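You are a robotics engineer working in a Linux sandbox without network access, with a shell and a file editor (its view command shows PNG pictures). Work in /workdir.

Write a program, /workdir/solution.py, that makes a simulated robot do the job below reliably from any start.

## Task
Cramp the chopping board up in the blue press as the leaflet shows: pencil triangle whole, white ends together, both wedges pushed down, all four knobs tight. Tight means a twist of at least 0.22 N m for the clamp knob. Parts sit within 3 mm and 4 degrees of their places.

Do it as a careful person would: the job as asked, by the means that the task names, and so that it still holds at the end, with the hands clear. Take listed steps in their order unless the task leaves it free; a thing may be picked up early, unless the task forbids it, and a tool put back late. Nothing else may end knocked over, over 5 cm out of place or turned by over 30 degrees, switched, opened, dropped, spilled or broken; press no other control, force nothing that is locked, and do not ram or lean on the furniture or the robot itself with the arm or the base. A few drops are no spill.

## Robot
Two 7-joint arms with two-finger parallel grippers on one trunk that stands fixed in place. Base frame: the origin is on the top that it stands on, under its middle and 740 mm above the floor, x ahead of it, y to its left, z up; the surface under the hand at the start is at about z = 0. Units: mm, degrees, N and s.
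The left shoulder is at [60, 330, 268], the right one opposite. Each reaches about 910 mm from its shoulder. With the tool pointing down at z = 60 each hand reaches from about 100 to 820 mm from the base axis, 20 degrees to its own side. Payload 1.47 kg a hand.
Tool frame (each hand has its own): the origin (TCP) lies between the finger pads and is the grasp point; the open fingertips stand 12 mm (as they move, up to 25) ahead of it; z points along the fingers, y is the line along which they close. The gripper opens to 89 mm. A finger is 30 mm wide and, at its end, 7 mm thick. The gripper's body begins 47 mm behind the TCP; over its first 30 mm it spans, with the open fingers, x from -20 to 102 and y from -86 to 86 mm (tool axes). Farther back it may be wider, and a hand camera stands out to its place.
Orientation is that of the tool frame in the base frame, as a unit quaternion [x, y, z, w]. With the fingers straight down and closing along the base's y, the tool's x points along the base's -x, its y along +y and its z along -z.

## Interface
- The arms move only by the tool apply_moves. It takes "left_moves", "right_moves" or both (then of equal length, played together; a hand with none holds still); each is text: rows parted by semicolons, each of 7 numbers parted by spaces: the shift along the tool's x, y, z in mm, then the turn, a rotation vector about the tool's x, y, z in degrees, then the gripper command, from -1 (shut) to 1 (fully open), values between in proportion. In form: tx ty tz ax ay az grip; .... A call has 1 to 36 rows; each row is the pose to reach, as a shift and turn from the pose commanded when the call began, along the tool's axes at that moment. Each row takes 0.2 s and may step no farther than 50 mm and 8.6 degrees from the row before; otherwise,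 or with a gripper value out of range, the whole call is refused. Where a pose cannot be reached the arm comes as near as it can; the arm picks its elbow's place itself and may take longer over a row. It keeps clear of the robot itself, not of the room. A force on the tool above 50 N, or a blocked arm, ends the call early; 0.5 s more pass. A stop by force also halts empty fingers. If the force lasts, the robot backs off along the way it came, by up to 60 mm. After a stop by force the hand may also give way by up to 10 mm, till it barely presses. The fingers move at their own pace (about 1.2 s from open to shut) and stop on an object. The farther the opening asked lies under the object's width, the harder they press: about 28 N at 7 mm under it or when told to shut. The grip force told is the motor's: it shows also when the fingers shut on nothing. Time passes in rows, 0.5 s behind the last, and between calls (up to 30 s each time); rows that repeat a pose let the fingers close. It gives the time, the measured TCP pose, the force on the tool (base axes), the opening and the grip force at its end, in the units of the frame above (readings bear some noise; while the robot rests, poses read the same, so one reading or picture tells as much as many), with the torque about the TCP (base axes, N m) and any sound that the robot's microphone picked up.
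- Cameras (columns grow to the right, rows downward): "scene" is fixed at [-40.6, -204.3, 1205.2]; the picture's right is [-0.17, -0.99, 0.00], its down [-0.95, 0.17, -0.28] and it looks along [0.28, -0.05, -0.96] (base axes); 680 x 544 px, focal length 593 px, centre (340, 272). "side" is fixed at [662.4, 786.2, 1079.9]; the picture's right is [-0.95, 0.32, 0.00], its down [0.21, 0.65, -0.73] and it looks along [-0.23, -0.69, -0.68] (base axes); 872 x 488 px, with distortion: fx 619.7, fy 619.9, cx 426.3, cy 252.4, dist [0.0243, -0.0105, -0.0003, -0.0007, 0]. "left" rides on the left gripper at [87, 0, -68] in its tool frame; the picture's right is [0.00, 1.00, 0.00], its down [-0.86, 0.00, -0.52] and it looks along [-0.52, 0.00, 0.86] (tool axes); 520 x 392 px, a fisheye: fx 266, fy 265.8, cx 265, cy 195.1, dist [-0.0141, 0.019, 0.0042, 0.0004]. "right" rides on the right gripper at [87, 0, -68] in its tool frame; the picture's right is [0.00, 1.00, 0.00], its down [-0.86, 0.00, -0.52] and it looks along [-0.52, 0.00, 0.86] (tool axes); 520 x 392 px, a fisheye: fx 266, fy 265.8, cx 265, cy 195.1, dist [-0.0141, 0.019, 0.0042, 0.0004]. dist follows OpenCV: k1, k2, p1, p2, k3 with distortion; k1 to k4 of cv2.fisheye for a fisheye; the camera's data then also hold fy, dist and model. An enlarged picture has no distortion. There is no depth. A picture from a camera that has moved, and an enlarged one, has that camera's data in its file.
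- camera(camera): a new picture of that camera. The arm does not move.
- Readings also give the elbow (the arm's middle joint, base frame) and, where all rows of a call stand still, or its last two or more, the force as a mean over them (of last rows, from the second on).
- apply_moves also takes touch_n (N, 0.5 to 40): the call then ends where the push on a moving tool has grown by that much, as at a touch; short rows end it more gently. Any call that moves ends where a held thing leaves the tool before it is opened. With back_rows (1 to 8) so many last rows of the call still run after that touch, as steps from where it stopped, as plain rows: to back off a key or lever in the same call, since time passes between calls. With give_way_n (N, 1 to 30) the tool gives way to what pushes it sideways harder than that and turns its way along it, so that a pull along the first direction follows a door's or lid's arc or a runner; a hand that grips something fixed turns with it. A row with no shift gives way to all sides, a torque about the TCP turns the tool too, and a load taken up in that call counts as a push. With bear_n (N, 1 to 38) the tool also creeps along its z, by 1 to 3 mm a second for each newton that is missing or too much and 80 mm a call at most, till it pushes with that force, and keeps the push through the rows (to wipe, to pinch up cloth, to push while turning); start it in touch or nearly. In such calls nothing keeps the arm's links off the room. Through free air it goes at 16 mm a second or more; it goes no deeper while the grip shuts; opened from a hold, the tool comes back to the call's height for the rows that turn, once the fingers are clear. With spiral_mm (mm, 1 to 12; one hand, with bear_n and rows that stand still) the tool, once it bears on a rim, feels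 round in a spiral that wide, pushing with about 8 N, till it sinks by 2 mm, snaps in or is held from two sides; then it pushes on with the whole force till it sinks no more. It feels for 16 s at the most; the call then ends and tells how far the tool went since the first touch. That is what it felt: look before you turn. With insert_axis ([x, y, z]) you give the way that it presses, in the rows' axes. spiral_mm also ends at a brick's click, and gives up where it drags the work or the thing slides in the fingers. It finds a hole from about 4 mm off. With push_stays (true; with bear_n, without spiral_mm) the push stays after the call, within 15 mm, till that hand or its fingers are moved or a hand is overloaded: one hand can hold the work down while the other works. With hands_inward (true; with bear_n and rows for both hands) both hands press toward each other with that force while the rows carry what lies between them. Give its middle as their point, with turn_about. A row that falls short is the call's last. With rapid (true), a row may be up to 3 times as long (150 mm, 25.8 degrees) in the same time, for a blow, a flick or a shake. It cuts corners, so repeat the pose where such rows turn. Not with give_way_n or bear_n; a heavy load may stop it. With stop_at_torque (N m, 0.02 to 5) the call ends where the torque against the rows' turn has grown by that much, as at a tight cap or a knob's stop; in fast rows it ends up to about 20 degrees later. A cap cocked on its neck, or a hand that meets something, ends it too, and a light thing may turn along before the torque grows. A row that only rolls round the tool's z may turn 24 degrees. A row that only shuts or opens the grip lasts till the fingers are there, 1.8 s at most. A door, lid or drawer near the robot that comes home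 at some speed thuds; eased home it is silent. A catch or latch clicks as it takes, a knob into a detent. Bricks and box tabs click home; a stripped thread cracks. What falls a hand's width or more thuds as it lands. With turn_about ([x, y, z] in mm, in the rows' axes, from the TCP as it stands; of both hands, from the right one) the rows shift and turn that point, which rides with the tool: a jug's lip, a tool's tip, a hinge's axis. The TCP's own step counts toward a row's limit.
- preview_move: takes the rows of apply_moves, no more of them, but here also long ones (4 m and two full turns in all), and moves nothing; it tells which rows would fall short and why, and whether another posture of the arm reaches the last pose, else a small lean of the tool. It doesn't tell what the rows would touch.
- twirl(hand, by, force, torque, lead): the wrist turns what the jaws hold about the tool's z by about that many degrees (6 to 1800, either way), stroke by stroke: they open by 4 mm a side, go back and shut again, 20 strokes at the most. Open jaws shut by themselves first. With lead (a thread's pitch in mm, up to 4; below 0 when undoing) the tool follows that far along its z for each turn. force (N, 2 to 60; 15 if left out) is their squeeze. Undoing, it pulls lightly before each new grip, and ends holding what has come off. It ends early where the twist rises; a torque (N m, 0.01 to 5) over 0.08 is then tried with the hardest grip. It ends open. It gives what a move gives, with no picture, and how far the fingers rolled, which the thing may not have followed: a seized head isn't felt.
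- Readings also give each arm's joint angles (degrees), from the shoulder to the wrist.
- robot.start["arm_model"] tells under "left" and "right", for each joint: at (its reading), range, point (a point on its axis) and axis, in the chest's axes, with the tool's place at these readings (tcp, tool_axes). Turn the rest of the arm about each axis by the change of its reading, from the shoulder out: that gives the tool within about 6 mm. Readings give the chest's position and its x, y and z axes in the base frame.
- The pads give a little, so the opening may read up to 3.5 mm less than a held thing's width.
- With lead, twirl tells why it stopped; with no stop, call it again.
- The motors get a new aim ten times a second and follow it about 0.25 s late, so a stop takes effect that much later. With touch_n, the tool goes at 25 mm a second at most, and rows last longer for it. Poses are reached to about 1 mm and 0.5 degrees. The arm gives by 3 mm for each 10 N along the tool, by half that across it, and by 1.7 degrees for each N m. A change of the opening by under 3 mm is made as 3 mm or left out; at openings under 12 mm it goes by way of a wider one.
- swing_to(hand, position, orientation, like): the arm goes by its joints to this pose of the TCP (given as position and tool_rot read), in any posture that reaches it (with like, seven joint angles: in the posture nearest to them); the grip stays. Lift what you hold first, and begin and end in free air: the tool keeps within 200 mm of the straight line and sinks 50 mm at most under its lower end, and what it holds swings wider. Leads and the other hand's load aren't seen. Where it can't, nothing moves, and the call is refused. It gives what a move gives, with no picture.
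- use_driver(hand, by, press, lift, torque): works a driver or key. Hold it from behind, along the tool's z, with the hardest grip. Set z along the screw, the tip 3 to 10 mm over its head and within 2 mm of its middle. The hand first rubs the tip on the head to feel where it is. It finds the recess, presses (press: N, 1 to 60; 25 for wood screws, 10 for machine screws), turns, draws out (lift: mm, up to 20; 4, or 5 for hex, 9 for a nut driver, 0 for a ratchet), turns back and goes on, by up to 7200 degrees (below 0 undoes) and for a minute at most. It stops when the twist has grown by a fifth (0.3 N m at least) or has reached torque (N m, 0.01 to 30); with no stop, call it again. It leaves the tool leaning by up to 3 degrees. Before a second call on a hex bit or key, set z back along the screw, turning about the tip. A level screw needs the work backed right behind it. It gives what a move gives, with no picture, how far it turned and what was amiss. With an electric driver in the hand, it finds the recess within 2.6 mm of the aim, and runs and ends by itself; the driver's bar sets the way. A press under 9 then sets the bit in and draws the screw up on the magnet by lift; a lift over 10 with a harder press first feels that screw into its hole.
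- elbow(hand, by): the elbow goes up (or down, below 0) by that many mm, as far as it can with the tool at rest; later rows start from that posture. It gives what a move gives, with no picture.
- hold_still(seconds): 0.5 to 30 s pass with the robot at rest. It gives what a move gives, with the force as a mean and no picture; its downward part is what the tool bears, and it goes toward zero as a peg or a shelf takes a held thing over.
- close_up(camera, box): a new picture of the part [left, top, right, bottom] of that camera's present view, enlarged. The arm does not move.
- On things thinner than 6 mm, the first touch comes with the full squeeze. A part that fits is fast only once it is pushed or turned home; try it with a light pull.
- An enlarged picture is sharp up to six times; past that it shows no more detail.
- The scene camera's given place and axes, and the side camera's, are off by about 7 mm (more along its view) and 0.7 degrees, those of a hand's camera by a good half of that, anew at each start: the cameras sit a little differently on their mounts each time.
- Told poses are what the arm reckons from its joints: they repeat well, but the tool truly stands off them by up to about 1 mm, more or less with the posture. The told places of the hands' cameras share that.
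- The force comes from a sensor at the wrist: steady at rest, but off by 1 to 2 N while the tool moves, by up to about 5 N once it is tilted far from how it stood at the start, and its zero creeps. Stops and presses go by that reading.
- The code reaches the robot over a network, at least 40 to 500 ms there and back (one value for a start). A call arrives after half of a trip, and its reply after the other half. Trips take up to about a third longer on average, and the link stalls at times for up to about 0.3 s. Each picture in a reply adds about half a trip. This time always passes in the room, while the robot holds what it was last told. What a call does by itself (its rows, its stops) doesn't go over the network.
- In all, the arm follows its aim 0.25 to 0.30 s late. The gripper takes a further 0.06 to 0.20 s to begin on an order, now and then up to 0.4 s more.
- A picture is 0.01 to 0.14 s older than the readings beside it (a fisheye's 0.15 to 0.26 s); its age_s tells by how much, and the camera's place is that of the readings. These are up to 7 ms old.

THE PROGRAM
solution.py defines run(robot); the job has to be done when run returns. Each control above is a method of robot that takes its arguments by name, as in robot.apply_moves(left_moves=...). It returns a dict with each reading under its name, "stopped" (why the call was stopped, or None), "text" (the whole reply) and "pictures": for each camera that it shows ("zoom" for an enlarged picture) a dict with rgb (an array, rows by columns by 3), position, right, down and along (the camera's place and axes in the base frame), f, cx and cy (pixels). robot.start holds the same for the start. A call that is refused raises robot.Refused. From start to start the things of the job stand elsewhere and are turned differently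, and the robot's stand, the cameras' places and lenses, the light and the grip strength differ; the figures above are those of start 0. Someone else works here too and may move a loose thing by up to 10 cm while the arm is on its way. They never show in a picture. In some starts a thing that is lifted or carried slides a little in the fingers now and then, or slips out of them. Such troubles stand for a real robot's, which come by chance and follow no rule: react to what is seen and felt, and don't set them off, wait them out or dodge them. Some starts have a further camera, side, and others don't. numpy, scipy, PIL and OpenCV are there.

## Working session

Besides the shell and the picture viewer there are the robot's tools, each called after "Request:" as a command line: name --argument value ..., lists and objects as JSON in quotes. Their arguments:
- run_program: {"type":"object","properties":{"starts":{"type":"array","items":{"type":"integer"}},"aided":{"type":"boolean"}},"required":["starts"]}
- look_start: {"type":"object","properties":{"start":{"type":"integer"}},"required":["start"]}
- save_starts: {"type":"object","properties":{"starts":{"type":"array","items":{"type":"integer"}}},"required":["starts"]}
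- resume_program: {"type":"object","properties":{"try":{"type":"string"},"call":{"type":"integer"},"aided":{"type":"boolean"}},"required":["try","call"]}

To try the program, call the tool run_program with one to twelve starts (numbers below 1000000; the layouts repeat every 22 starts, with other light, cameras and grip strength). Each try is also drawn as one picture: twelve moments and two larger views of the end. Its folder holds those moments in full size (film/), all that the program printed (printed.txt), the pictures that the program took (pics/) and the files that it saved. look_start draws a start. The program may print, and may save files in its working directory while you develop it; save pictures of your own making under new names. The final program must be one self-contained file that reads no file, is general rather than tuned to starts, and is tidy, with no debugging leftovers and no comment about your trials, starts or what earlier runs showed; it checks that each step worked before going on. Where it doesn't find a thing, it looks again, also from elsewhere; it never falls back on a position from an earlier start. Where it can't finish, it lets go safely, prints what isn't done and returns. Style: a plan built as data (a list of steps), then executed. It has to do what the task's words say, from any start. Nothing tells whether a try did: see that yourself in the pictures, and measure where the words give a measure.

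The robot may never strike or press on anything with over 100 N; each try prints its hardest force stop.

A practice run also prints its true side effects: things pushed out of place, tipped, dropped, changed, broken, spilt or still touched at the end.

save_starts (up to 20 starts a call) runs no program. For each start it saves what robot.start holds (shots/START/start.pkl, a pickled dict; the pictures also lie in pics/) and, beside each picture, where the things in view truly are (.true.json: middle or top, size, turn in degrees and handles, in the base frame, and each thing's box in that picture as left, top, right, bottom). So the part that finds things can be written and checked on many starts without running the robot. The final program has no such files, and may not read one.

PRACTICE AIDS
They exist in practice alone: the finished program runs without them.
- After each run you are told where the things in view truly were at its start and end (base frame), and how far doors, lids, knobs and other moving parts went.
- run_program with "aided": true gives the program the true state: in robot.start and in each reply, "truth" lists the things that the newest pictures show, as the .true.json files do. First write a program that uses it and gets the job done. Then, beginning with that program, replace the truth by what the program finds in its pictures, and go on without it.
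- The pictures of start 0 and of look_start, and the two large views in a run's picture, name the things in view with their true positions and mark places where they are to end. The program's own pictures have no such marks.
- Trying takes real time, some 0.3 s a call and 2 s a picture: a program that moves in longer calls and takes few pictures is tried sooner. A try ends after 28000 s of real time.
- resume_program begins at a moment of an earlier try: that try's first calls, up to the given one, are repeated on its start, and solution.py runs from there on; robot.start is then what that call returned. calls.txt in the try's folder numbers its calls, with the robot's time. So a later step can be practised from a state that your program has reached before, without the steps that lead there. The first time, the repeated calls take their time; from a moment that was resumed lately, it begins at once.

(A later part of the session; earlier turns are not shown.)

View /workdir/runs/002_start0/pics/001_zoom.png

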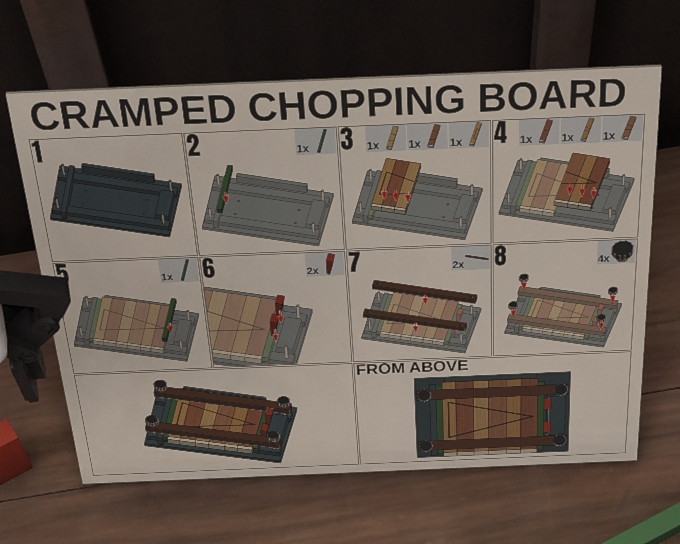

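View /workdir/runs/002_start0/pics/002_zoom.png

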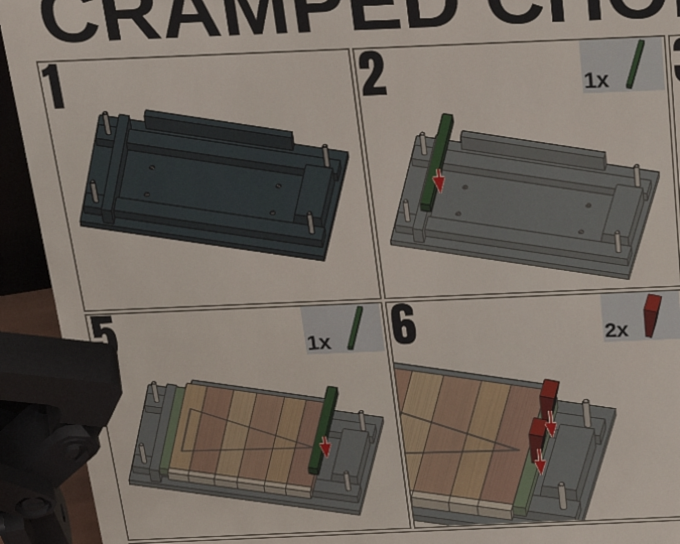

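View /workdir/runs/002_start0/pics/003_zoom.png

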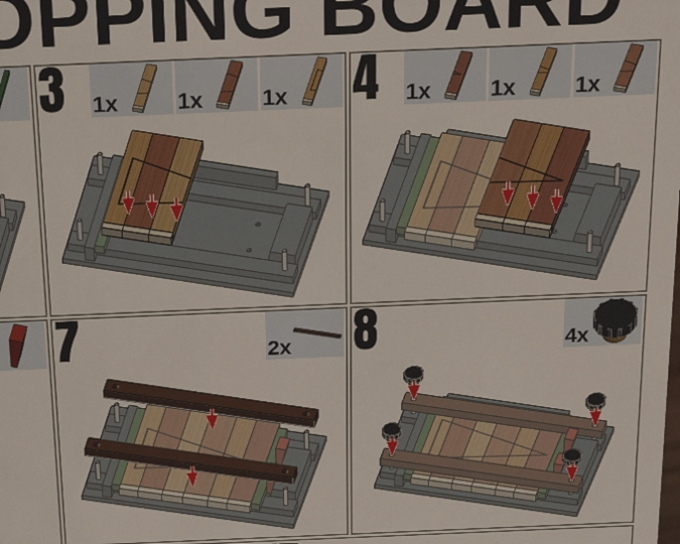

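View /workdir/runs/002_start0/pics/004_zoom.png

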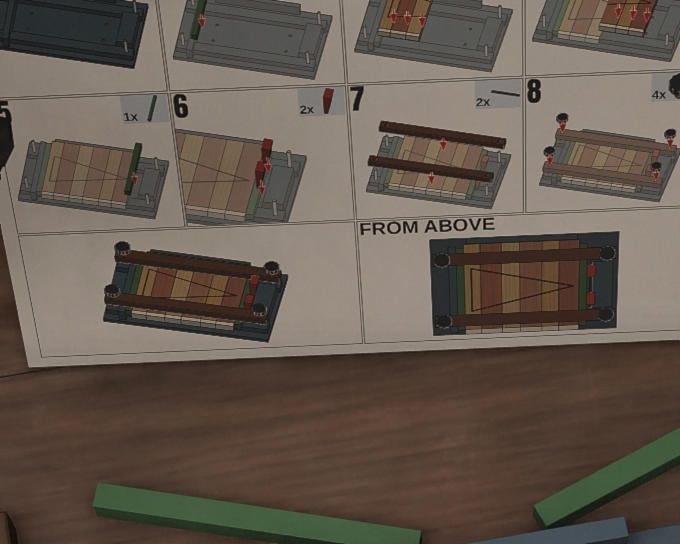

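View /workdir/runs/002_start0/pics/005_zoom.png

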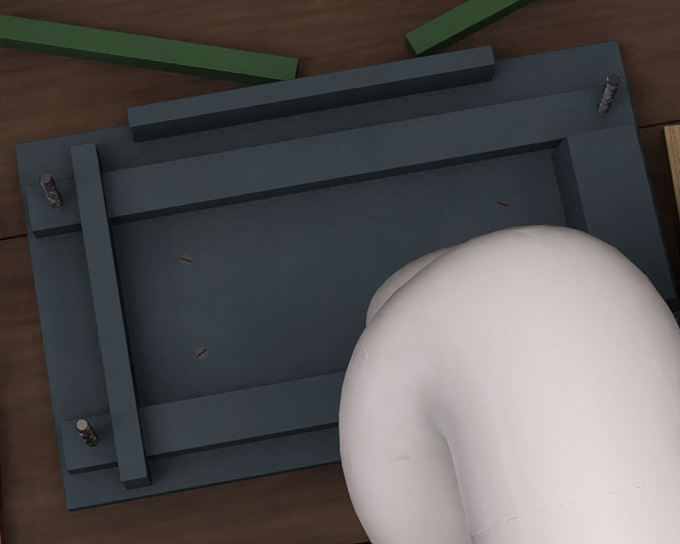

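View /workdir/runs/002_start0/pics/006_zoom.png

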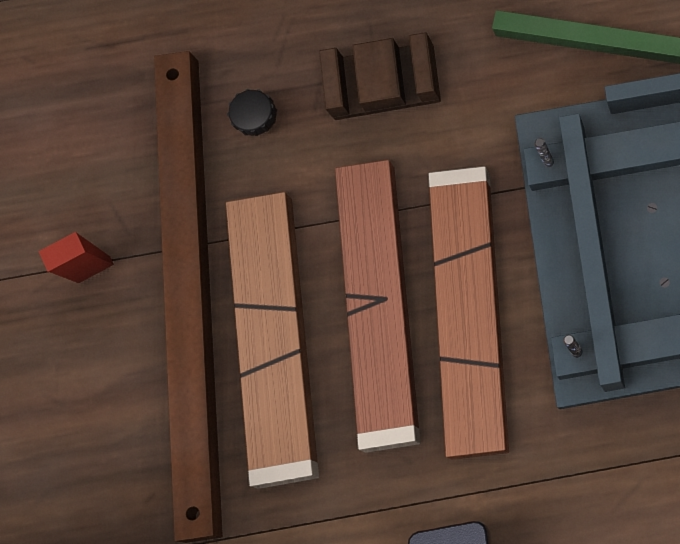

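View /workdir/runs/002_start0/film.png

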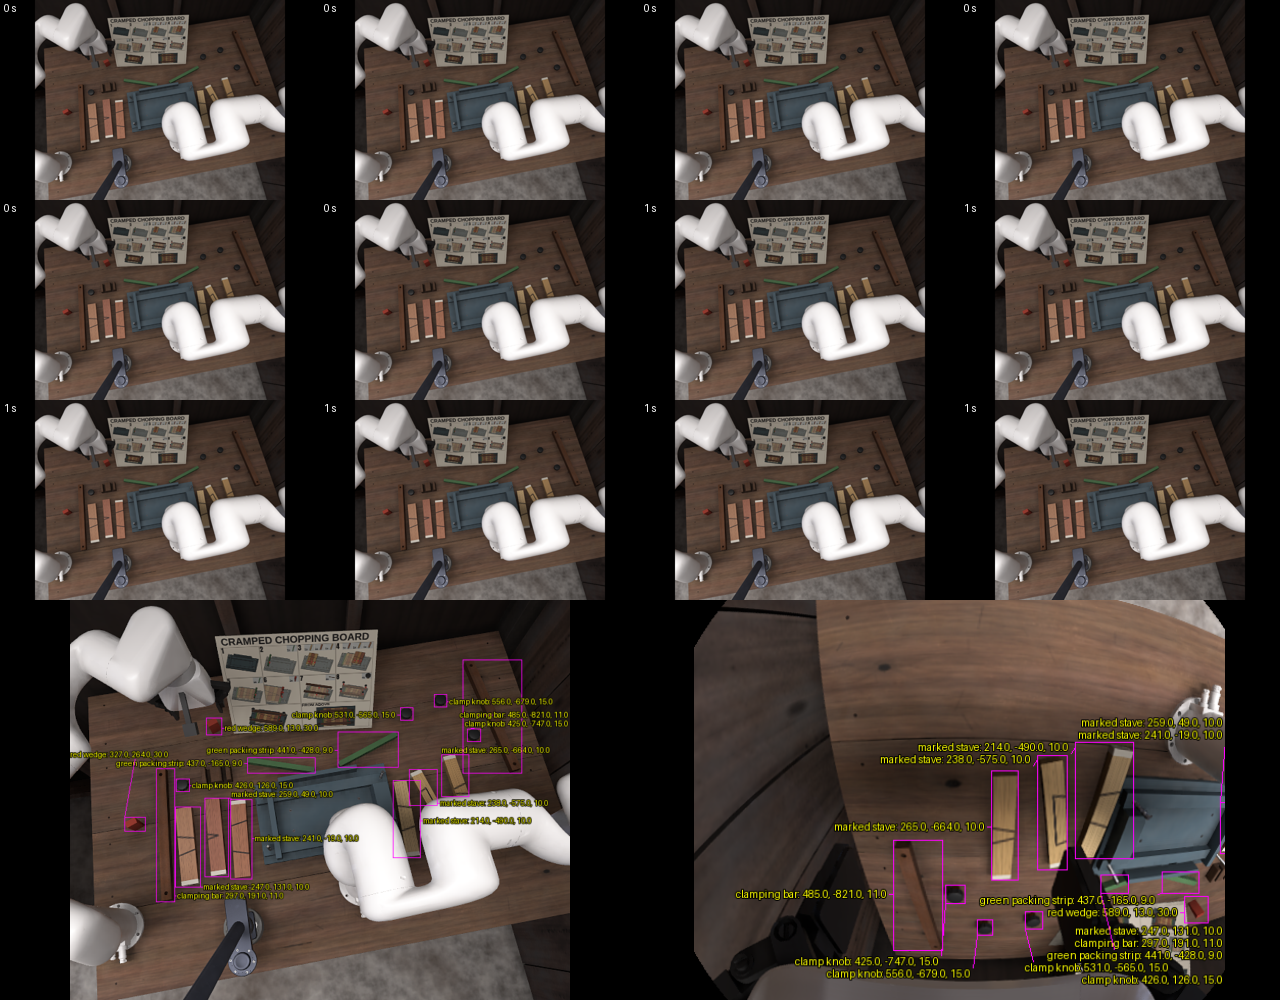

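```bash
cd /workdir; mkdir -p v; cat > mont.py <<'EOF'
import sys
from PIL import Image, ImageDraw
def mont(files,out,cols=2,scale=1.0,labels=None):
    ims=[Image.open(f).convert('RGB') for f in files]
    ims=[i.resize((int(i.width*scale),int(i.height*scale)),Image.LANCZOS) for i in ims]
    w=max(i.width for i in ims);h=max(i.height for i in ims)
    rows=(len(ims)+cols-1)//cols
    M=Image.new('RGB',(w*cols,h*rows))
    d=ImageDraw.Draw(M)
    for k,i in enumerate(ims):
        M.paste(i,((k%cols)*w,(k//cols)*h))
        d.text(((k%cols)*w+3,(k//cols)*h+3),labels[k] if labels else files[k][-40:],fill=(255,255,0))
    M.save(out)
if __name__=='__main__':
    mont(sys.argv[4:],sys.argv[1],int(sys.argv[2]),float(sys.argv[3]))
EOF
ls shots/1 shots/1/pics; python3 mont.py v/a.png 3 1 shots/{1,2,3,4,5,6}/pics/000_scene.png;  python3 mont.py v/b.png 3 1 shots/{7,8,9,10,11,12}/pics/000_scene.png; python3 mont.py v/c.png 3 1 shots/{13,14,15,16,17,18}/pics/000_scene.png
python3 - <<'EOF'
import pickle
for i in range(20):
    s=pickle.load(open(f'shots/{i}/start.pkl','rb'))
    print(i,list(s['pictures']),s['left_position'],s['right_position'],s['left_tool_rot'],s['right_tool_rot'],s['chest position'],s['pictures']['scene']['position'],s['pictures']['scene']['f'],s['pictures']['scene']['rgb'].shape, s['arm_model']['left']['point'][0], s['arm_model']['right']['point'][0])
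EOF
```

```text
shots/1:
pics
start.pkl

shots/1/pics:
000_left.json
000_left.png
000_left.true.json
000_right.json
000_right.png
000_right.true.json
000_scene.json
000_scene.png
000_scene.true.json
000_side.json
000_side.png
000_side.true.json
0 ['scene', 'right', 'left', 'side'] [462.3, -17.5, 360.7] [68.1, -730.5, 302.6] [0.001, 1.0, 0.0, -0.001] [0.0, 1.0, 0.0, 0.0] [0.0, -0.0, 268.0] [ -40.6 -204.3 1205.2] 592.7 (544, 680, 3) [60.0, 330.0, 0.0] [60.0, -330.0, 0.0]
1 ['scene', 'right', 'left', 'side'] [318.6, -33.7, 380.9] [354.8, -533.5, 325.8] [0.0, 1.0, 0.0, 0.0] [0.0, 1.0, 0.0, 0.0] [-0.0, 0.2, 267.9] [ 437.7   77.9 1535.3] 574.3 (544, 680, 3) [60.0, 330.0, 0.0] [60.0, -330.0, 0.0]
2 ['scene', 'right', 'left', 'side'] [316.3, -49.4, 381.2] [188.8, -709.3, 380.1] [0.001, 1.0, 0.0, 0.0] [0.0, 1.0, 0.0, 0.0] [-0.1, 0.1, 268.1] [ 247.4 -578.  1197.9] 457.4 (544, 680, 3) [60.0, 330.0, 0.0] [60.0, -330.0, 0.0]
3 ['scene', 'right', 'left', 'side'] [462.4, -12.6, 283.9] [359.9, -529.9, 380.7] [0.0, 1.0, 0.0, 0.0] [0.0, 1.0, 0.0, 0.0] [-0.0, 0.1, 268.0] [ 544.6 -635.9 1200.3] 484.4 (544, 680, 3) [60.0, 330.0, 0.0] [60.0, -330.0, 0.0]
4 ['scene', 'right', 'left', 'side'] [462.4, -17.6, 279.2] [68.6, -730.2, 344.8] [0.001, 1.0, 0.001, 0.0] [-0.001, 1.0, 0.001, 0.0] [0.0, 0.1, 268.0] [  54.  -466.8 1173.7] 557.3 (544, 680, 3) [60.0, 330.0, 0.0] [60.0, -330.0, 0.0]
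5 ['scene', 'right', 'left', 'side'] [462.8, -1.2, 283.3] [346.3, -431.6, 366.0] [0.0, 1.0, 0.0, 0.0] [0.0, 1.0, -0.001, 0.001] [-0.1, 0.1, 268.1] [ 465.  -137.  1594.9] 706.3 (544, 680, 3) [60.0, 330.0, 0.0] [60.0, -330.0, 0.0]
6 ['scene', 'right', 'left', 'side'] [462.2, -26.0, 281.2] [71.1, -730.6, 298.0] [0.0, 1.0, 0.0, 0.0] [0.0, 1.0, 0.0, 0.0] [-0.1, 0.1, 268.0] [  65.4 -639.6 1200.1] 493.5 (544, 680, 3) [60.0, 330.0, 0.0] [60.0, -330.0, 0.0]
7 ['scene', 'right', 'left', 'side'] [453.8, -90.4, 297.1] [376.1, -511.2, 357.9] [0.0, 1.0, 0.0, 0.0] [0.0, 1.0, 0.0, 0.0] [-0.2, -0.1, 268.0] [-95.1 -22.9 782.7] 283.2 (544, 680, 3) [60.0, 330.0, 0.0] [60.0, -330.0, 0.0]
8 ['scene', 'right', 'left', 'side'] [318.2, -42.1, 380.6] [68.9, -731.0, 329.7] [0.0, 1.0, 0.0, 0.0] [-0.001, 1.0, -0.001, 0.001] [-0.1, 0.1, 268.1] [-99.3 -28.4 781. ] 333.2 (544, 680, 3) [60.0, 330.0, 0.0] [60.0, -330.0, 0.0]
9 ['scene', 'right', 'left', 'side'] [388.3, -50.6, 310.1] [185.9, -710.1, 276.1] [0.0, 1.0, 0.0, 0.0] [-0.001, 1.0, 0.001, -0.001] [-0.0, 0.2, 268.1] [ 118.  -574.9 1178.4] 479.6 (544, 680, 3) [60.0, 330.0, 0.0] [60.0, -330.0, 0.0]
10 ['scene', 'right', 'left', 'side'] [503.8, -18.3, 289.1] [186.8, -709.8, 327.1] [0.0, 1.0, 0.0, -0.001] [0.001, 1.0, 0.001, 0.002] [-0.1, 0.0, 268.1] [  44.7  -23.4 1268.6] 593.8 (544, 680, 3) [60.0, 330.0, 0.0] [60.0, -330.0, 0.0]
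11 ['scene', 'right', 'left', 'side'] [462.6, -4.1, 297.2] [344.0, -373.5, 364.6] [0.0, 1.0, 0.0, 0.0] [0.0, 1.0, 0.0, 0.0] [0.1, 0.1, 268.0] [-96.5 -28.8 783.5] 329.0 (544, 680, 3) [60.0, 330.0, 0.0] [60.0, -330.0, 0.0]
12 ['scene', 'right', 'left', 'side'] [462.2, -11.3, 308.7] [385.2, -511.6, 312.6] [0.0, 1.0, 0.0, 0.0] [0.0, 1.0, 0.001, -0.001] [-0.0, 0.0, 267.7] [ 573.3 -265.7 1264.5] 503.4 (544, 680, 3) [60.0, 330.0, 0.0] [60.0, -330.0, 0.0]
13 ['scene', 'right', 'left', 'side'] [319.0, -32.9, 380.3] [370.4, -475.6, 338.9] [0.0, 1.0, 0.0, 0.0] [0.0, 1.0, 0.001, 0.0] [-0.3, -0.2, 268.0] [-96.4 -28.6 783.5] 302.8 (544, 680, 3) [60.0, 330.0, 0.0] [60.0, -330.0, 0.0]
14 ['scene', 'right', 'left', 'side'] [462.2, 24.8, 292.5] [101.8, -728.4, 278.0] [0.0, 1.0, 0.001, 0.001] [-0.001, 1.0, 0.0, -0.002] [0.1, 0.0, 268.0] [  -3.1 -492.  1227. ] 601.4 (544, 680, 3) [60.0, 330.0, 0.0] [60.0, -330.0, 0.0]
15 ['scene', 'right', 'left', 'side'] [462.0, -28.8, 275.2] [423.0, -442.7, 288.1] [0.0, 1.0, 0.0, 0.0] [-0.001, 1.0, 0.003, -0.001] [-0.0, -0.0, 268.0] [-103.6 -628.1 1532.4] 683.9 (544, 680, 3) [60.0, 330.0, 0.0] [60.0, -330.0, 0.0]
16 ['scene', 'right', 'left', 'side'] [319.2, -28.4, 380.7] [225.5, -694.4, 304.7] [0.0, 1.0, 0.0, 0.0] [0.0, 1.0, 0.001, 0.0] [0.3, -0.1, 268.0] [ 682.6 -158.2 1274.9] 592.3 (544, 680, 3) [60.0, 330.0, 0.0] [60.0, -330.0, 0.0]
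17 ['scene', 'right', 'left', 'side'] [462.2, -15.5, 278.0] [365.2, -526.6, 344.2] [0.001, 1.0, 0.0, 0.0] [0.0, 1.0, 0.0, 0.0] [-0.0, -0.0, 267.9] [ 417.6 -126.9 1220.7] 482.1 (544, 680, 3) [60.0, 330.0, 0.0] [60.0, -330.0, 0.0]
18 ['scene', 'right', 'left', 'side'] [462.2, -19.1, 334.7] [382.8, -513.8, 342.4] [0.0, 1.0, 0.0, 0.0] [0.0, 1.0, 0.0, 0.0] [0.1, -0.0, 268.2] [ -81.6 -244.2 1554.4] 747.3 (544, 680, 3) [60.0, 330.0, 0.0] [60.0, -330.0, 0.0]
19 ['scene', 'right', 'left', 'side'] [390.4, -38.9, 313.4] [68.5, -729.5, 342.4] [0.0, 1.0, -0.001, 0.001] [0.0, 1.0, 0.001, 0.0] [0.0, -0.1, 268.1] [  47.5 -580.1 1232. ] 571.4 (544, 680, 3) [60.0, 330.0, 0.0] [60.0, -330.0, 0.0]
```

View /workdir/v/a.png

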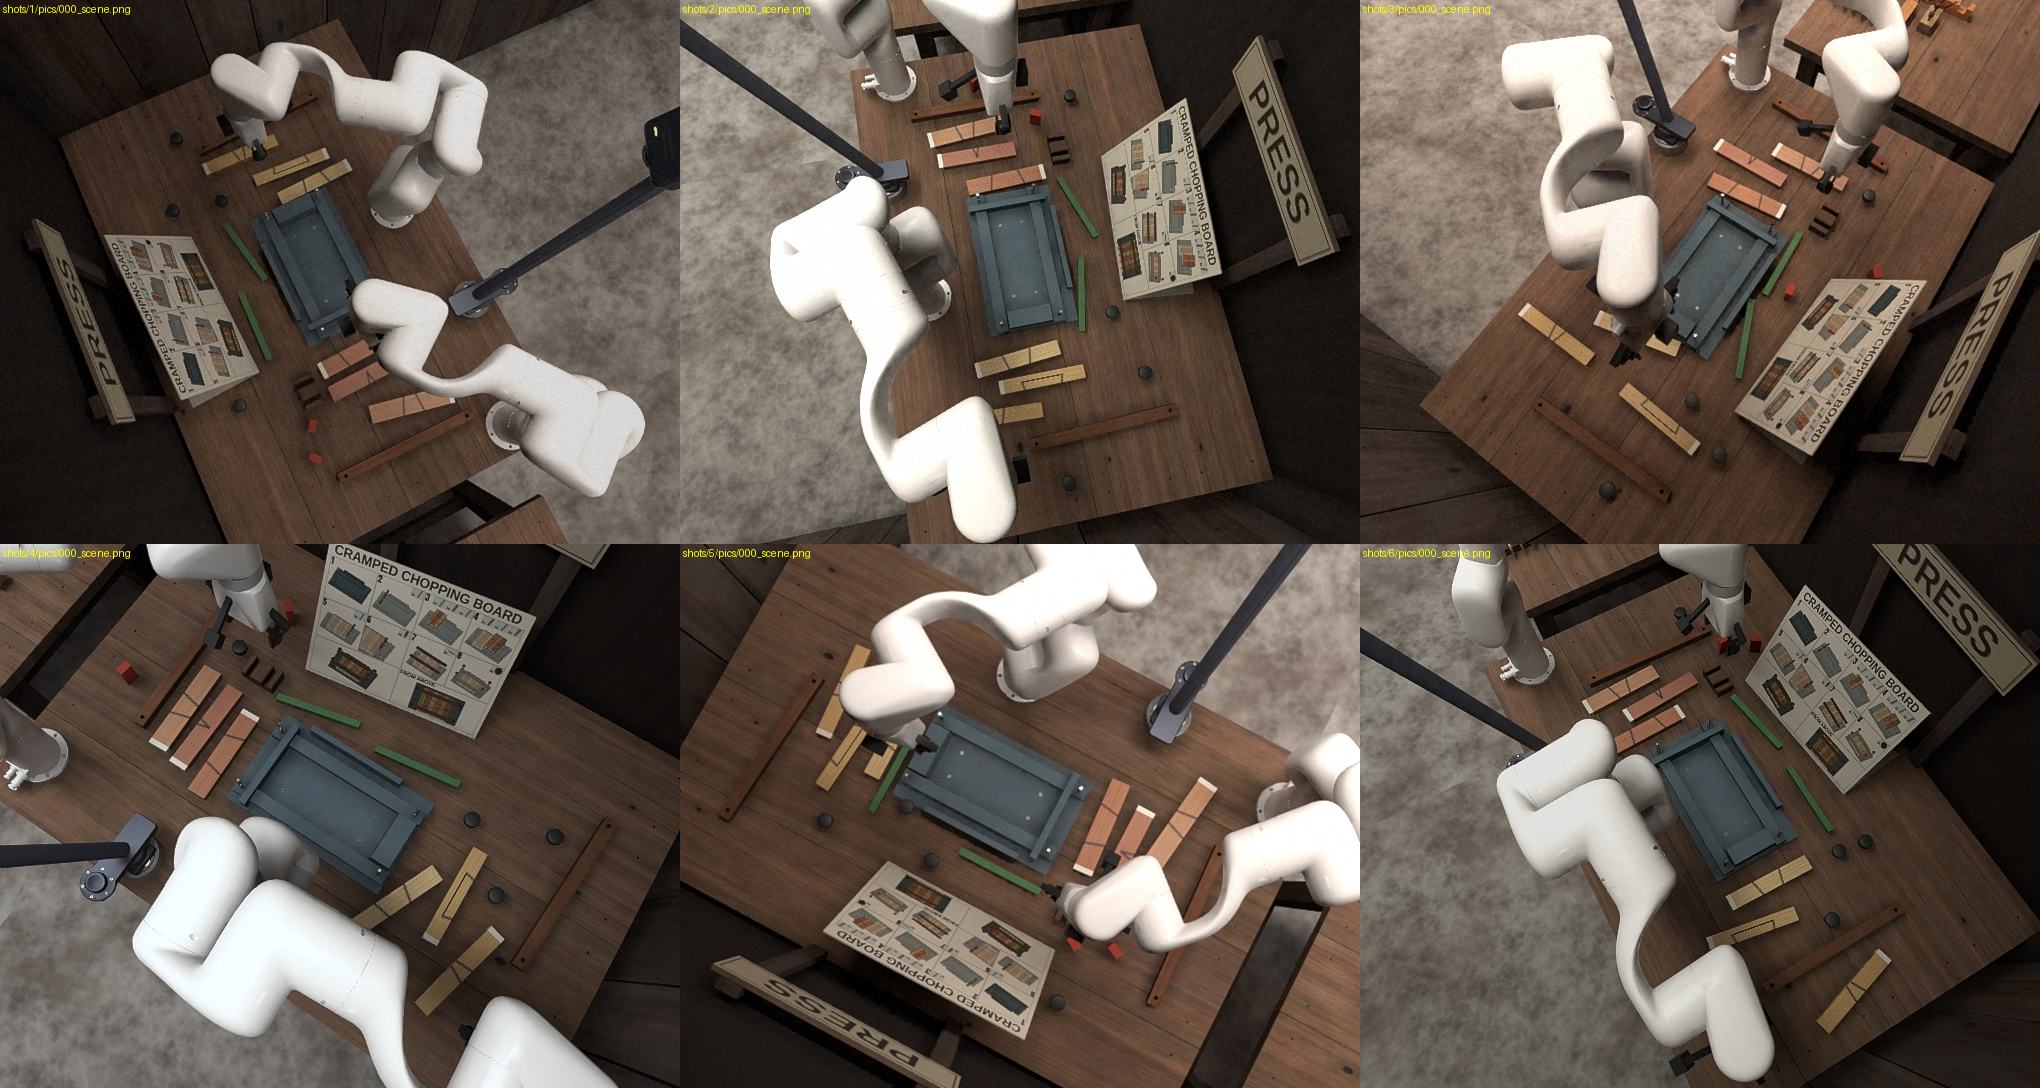

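View /workdir/v/b.png

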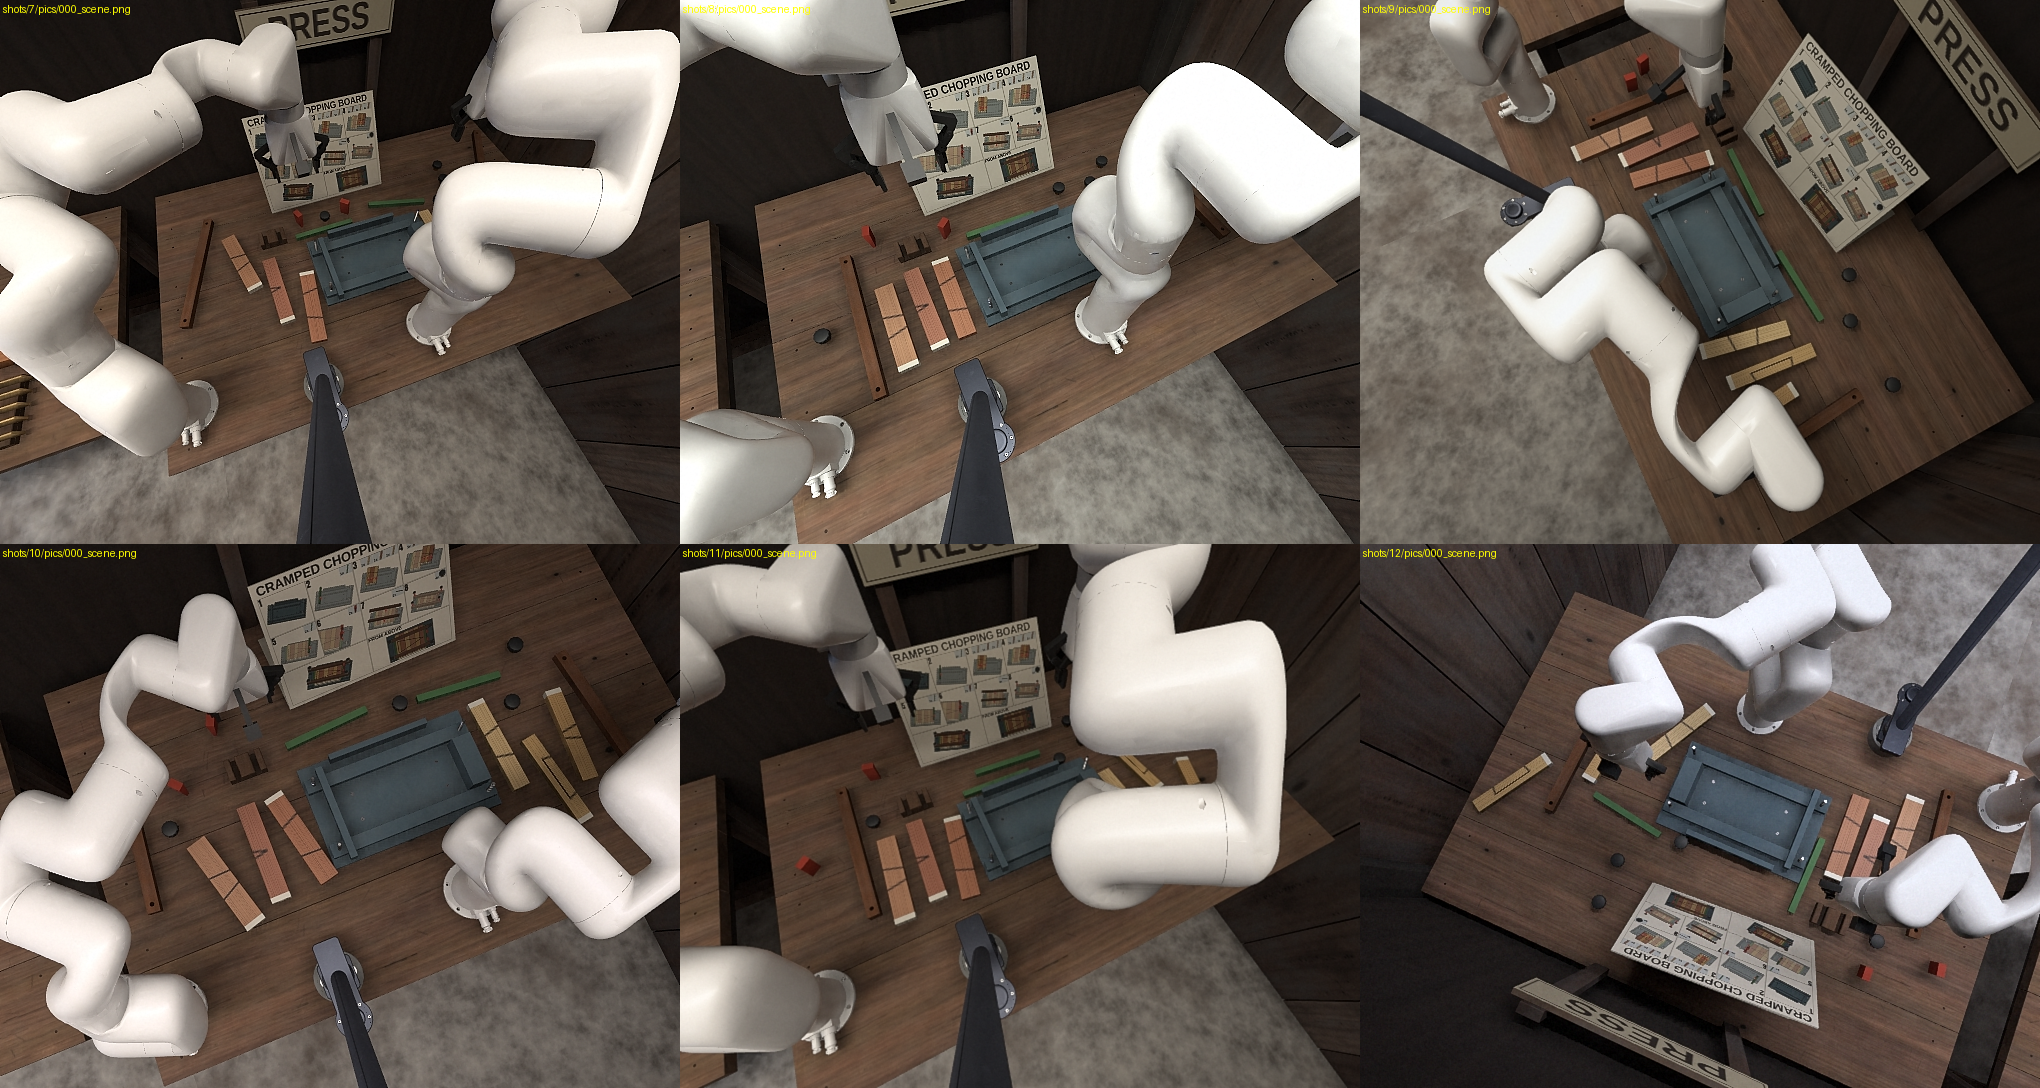

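View /workdir/v/c.png

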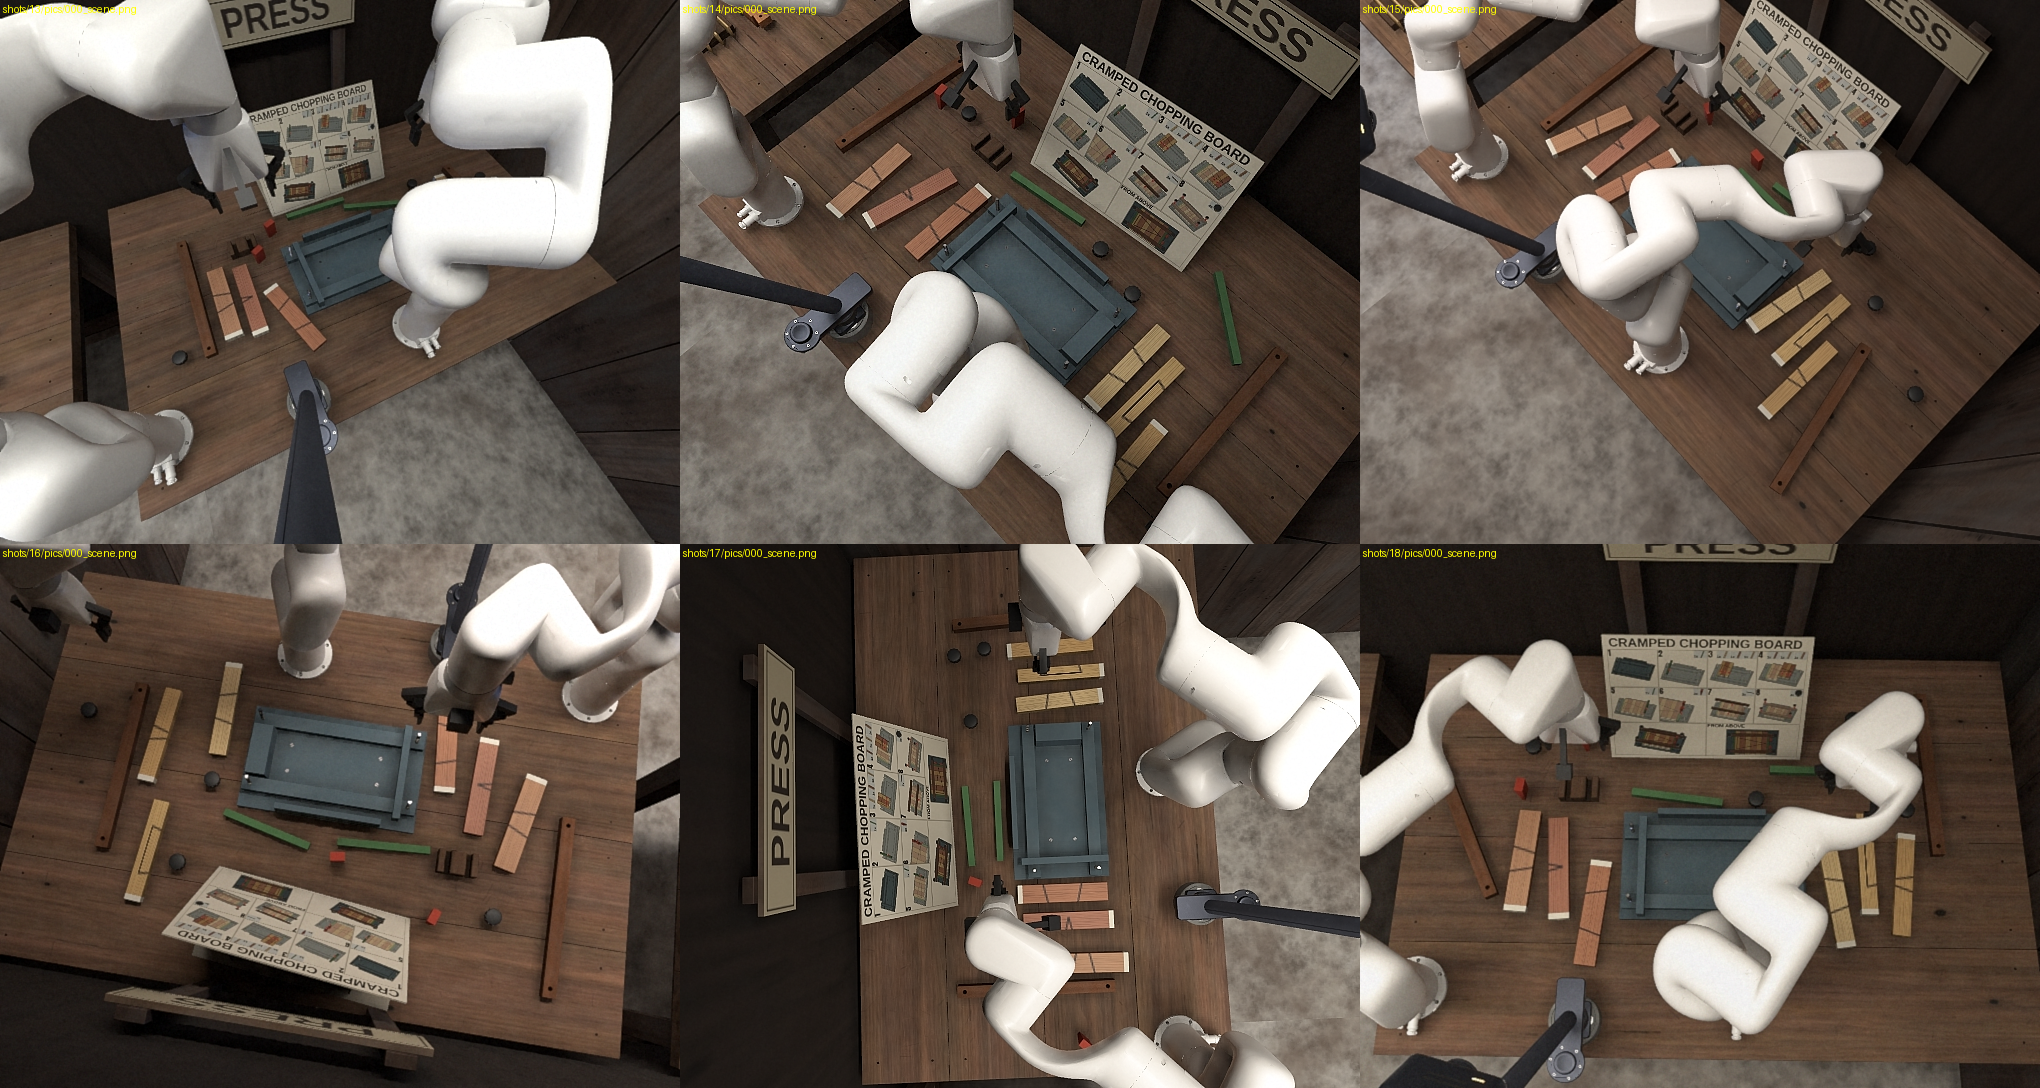

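```bash
cd /workdir; python3 - <<'EOF'
import pickle,json,glob
T={}
for i in range(20):
    th={}
    for f in glob.glob(f'shots/{i}/pics/*.true.json'):
        for t in json.load(open(f))['things']:
            th[(t['name'],tuple(t['centre']))]=t
    T[i]=list(th.values())
    print('--',i,len(th))
    s=''
    for t in sorted(th.values(),key=lambda t:(t['name'],t['size'][0],t['centre'][1])):
        s+=f" {t['name'].split()[-1][:3]}{int(t['size'][0]) if 'stave' in t['name'] else ''}({t['centre'][0]:.0f},{t['centre'][1]:.0f},{t['yaw']:.0f}{',T%s'%t['tilt'] if t['tilt'] else ''})"
    print(s)
json.dump(T,open('truth.json','w'))
print({(t['name'],tuple(t['size']),t['centre'][2]) for i in T for t in T[i]})
EOF
```

```text
-- 0 16
 kno(425,-747,9) kno(556,-679,-150) kno(531,-565,93) kno(426,126,-119) bar(485,-821,-174) bar(297,191,-2) str(441,-428,19) str(437,-165,-19) sta34(238,-575,104) sta36(265,-664,93) sta38(214,-490,-94) sta42(259,49,-91) sta44(241,-19,86) sta46(247,131,-90) wed(589,13,21) wed(327,264,-160)
-- 1 16
 kno(523,-777,-95) kno(616,-583,-25) kno(485,-550,-138) kno(666,-21,62) bar(293,-727,3) bar(325,257,179) str(485,-391,10) str(544,-194,-2) sta34(266,-558,-94) sta36(380,-655,89) sta38(226,-489,-88) sta42(333,56,-89) sta44(330,-10,91) sta46(266,171,-102) wed(517,106,141) wed(544,179,38)
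-- 2 16
 kno(329,-846,-99) kno(575,-628,135) kno(530,-462,19) kno(557,181,73) bar(442,-737,2) bar(279,205,0) str(462,-398,-12) str(504,-157,-161) sta34(315,-595,-90) sta36(191,-663,-92) sta38(264,-533,-85) sta42(258,47,-90) sta44(326,-42,92) sta46(241,125,-85) wed(442,122,-115) wed(291,266,-51)
-- 3 16
 kno(418,-829,-118) kno(583,-628,-166) kno(463,-564,-107) kno(555,153,-13) bar(348,-768,-179) bar(366,272,-3) str(486,-366,23) str(461,-144,4) sta34(423,-640,86) sta36(96,-622,-91) sta38(260,-508,-77) sta42(230,61,-89) sta44(277,-33,96) sta46(375,143,-87) wed(515,-211,13) wed(670,-52,-141)
-- 4 16
 kno(513,-715,146) kno(337,-671,96) kno(450,-549,-35) kno(514,105,-89) bar(425,-790,-4) bar(426,194,2) str(492,-388,8) str(484,-132,-168) sta34(292,-600,-89) sta36(167,-683,75) sta38(212,-501,-114) sta42(315,55,-90) sta44(285,-15,92) sta46(326,122,-88) wed(646,55,132) wed(318,274,82)
-- 5 16
 kno(561,-564,56) kno(450,-420,-152) kno(529,-314,-12) kno(672,75,-97) bar(470,-753,-4) bar(390,250,-177) str(396,-485,90) str(478,-170,1) sta34(390,-599,-95) sta36(287,-671,95) sta38(316,-523,-90) sta42(315,55,-90) sta44(286,-16,94) sta46(195,136,-98) wed(539,43,151) wed(512,128,-23)
-- 6 16
 kno(395,-676,72) kno(573,-559,-101) kno(502,-547,-130) kno(504,269,11) bar(366,-731,0) bar(363,192,-2) str(518,-393,-1) str(515,-137,9) sta34(222,-603,-100) sta36(351,-832,106) sta38(314,-528,-92) sta42(326,55,-86) sta44(244,-16,92) sta46(241,129,-88) wed(633,63,59) wed(553,105,-88)
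-- 7 16
 kno(609,-646,131) kno(538,-633,77) kno(453,-566,-140) kno(518,-166,104) bar(564,-812,154) bar(456,274,-17) str(496,-426,-15) str(471,-148,1) sta34(291,-579,85) sta36(293,-661,81) sta38(317,-494,-90) sta42(304,51,-88) sta44(221,-34,84) sta46(434,140,-76) wed(524,-240,137) wed(527,-77,-68)
-- 8 16
 kno(494,-594,162) kno(435,-519,135) kno(455,-423,-100) kno(291,282,-116) bar(309,-754,3) bar(294,193,0) str(184,-491,93) str(411,-219,-2) sta34(272,-607,-86) sta36(371,-681,92) sta38(259,-541,-89) sta42(264,45,-88) sta44(263,-26,88) sta46(248,122,-90) wed(450,-73,41) wed(508,116,80)
-- 9 16
 kno(542,-753,98) kno(529,-579,39) kno(585,-479,-142) kno(550,133,110) bar(275,-754,-175) bar(360,192,-2) str(465,-446,3) str(473,-141,-3) sta34(307,-590,-95) sta36(223,-668,95) sta38(279,-506,-101) sta42(315,55,-90) sta44(315,-25,82) sta46(211,125,-91) wed(325,249,-94) wed(378,285,106)
-- 10 16
 kno(532,-650,-10) kno(408,-582,79) kno(498,-347,156) kno(415,222,64) bar(290,-759,7) bar(449,293,175) str(489,-489,-4) str(508,-174,-175) sta34(211,-597,-81) sta36(292,-673,86) sta38(331,-513,93) sta42(296,54,-90) sta44(297,-31,103) sta46(264,150,-74) wed(602,59,68) wed(492,175,-48)
-- 11 16
 kno(440,-495,-114) kno(526,-492,29) kno(405,-399,99) kno(425,139,64) bar(509,-773,-176) bar(376,195,1) str(460,-259,178) str(409,-203,-1) sta34(309,-586,-80) sta36(156,-696,74) sta38(206,-501,-85) sta42(273,46,-91) sta44(244,-36,82) sta46(256,126,-92) wed(574,106,-10) wed(361,302,-140)
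-- 12 16
 kno(565,-510,-16) kno(676,-509,-61) kno(461,-383,-101) kno(495,145,28) bar(328,-723,179) bar(264,206,5) str(450,-539,-9) str(413,-65,88) sta34(489,-845,-121) sta36(298,-655,83) sta38(204,-504,-118) sta42(315,55,-90) sta44(286,-8,91) sta46(234,117,-89) wed(575,138,91) wed(500,290,98)
-- 13 16
 kno(433,-812,100) kno(397,-595,-95) kno(500,-576,81) kno(226,259,51) bar(339,-742,2) bar(392,191,1) str(477,-416,-18) str(543,-235,-2) sta34(243,-596,-79) sta36(391,-676,86) sta38(246,-491,-93) sta42(315,55,-90) sta44(217,-39,108) sta46(333,122,-90) wed(507,-71,22) wed(430,-12,28)
-- 14 16
 kno(236,-750,-56) kno(454,-385,94) kno(482,-270,51) kno(521,182,-102) bar(389,-683,0) bar(437,320,-4) str(560,-558,140) str(495,-99,7) sta34(303,-542,-93) sta36(182,-604,92) sta38(332,-480,-91) sta42(277,115,-103) sta44(299,13,90) sta46(241,215,-88) wed(589,88,-95) wed(504,255,98)
-- 15 16
 kno(395,-796,-47) kno(485,-596,-100) kno(573,-494,-128) kno(589,121,-36) bar(212,-688,-168) bar(409,283,180) str(542,-323,6) str(493,-236,-1) sta34(334,-538,-92) sta36(231,-597,-90) sta38(346,-456,-99) sta42(325,108,-90) sta44(303,19,79) sta46(298,198,-106) wed(538,-153,174) wed(541,22,155)
-- 16 16
 kno(281,-781,-78) kno(583,-512,153) kno(394,-477,139) kno(590,161,-122) bar(388,-680,0) bar(543,296,-2) str(481,-340,167) str(477,-85,4) sta34(568,-582,86) sta36(309,-614,86) sta38(225,-481,-89) sta42(312,107,-93) sta44(230,20,94) sta46(380,200,-103) wed(522,-178,-171) wed(612,35,69)
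-- 17 16
 kno(491,-664,-48) kno(568,-650,85) kno(532,-477,-136) kno(498,131,-110) bar(380,-744,-177) bar(399,187,0) str(473,-224,0) str(548,-214,-177) sta34(299,-593,-89) sta36(323,-662,92) sta38(305,-522,-86) sta42(312,29,-90) sta44(323,-39,90) sta46(283,131,-91) wed(533,-77,68) wed(290,309,-132)
-- 18 16
 kno(449,-686,-80) kno(663,-582,-112) kno(470,-362,-35) kno(587,132,-91) bar(540,-743,-178) bar(420,277,26) str(541,-493,179) str(475,-190,-7) sta34(330,-595,-90) sta36(286,-670,83) sta38(261,-528,-82) sta42(312,57,-86) sta44(218,-21,84) sta46(328,134,-94) wed(601,18,-74) wed(482,146,83)
-- 19 16
 kno(305,-821,154) kno(481,-532,101) kno(456,-433,-41) kno(452,-127,-32) bar(381,-736,0) bar(415,273,-10) str(550,-306,178) str(493,-285,-7) sta34(286,-610,-90) sta36(362,-677,87) sta38(234,-507,-97) sta42(297,50,-88) sta44(297,-41,93) sta46(298,162,-103) wed(492,-69,-121) wed(485,136,141)
{('marked stave', (46.0, 220.0, 20.0), 10.0), ('marked stave', (38.0, 220.0, 20.0), 10.0), ('clamping bar', (380.0, 28.0, 22.0), 11.0), ('red wedge', (18.0, 30.0, 60.0), 30.0), ('marked stave', (36.0, 220.0, 20.0), 10.0), ('marked stave', (44.0, 220.0, 20.0), 10.0), ('marked stave', (42.0, 220.0, 20.0), 10.0), ('clamp knob', (35.0, 35.0, 30.0), 15.0), ('marked stave', (34.0, 220.0, 20.0), 10.0), ('green packing strip', (16.0, 200.0, 18.0), 9.0)}
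```

Request:
look_start --start 16

```text
time: 0.0
left_position: [319.2, -28.4, 380.7]
left_tool_rot: [0.0, 1.0, 0.0, 0.0]
left_force: [0.0, 0.0, 0.0]
left_moment: [0.0, 0.0, 0.0]
left_gripper_width: 88.9
left_grasp_force: 0.1
left_joint angles: [41.6, -6.3, 11.6, 98.6, 1.3, 87.5, -126.9]
left_elbow: [67.0, 309.0, 564.8]
right_position: [225.5, -694.4, 304.7]
right_tool_rot: [0.0, 1.0, 0.001, 0.0]
right_force: [0.0, 0.0, 0.0]
right_moment: [0.0, 0.0, 0.0]
right_gripper_width: 88.9
right_grasp_force: 0.1
right_joint angles: [-70.4, -15.3, 4.2, 120.1, 1.2, 75.2, 113.3]
right_elbow: [55.0, -304.0, 564.1]
chest position: [0.3, -0.1, 268.0]
chest axes: [[1.0, 0.0, 0.0], [0.0, 1.0, 0.0], [0.0, 0.0, 1.0]]
pictures: runs/003_start16/pics/000_scene.png, runs/003_start16/pics/000_right.png, runs/003_start16/pics/000_left.png, runs/003_start16/pics/000_side.png
```

```bash
cd /workdir; python3 mont.py v/a.png 2 1 runs/003_start16/pics/000_{scene,side,left,right}.png
```

```text
(no output)
```

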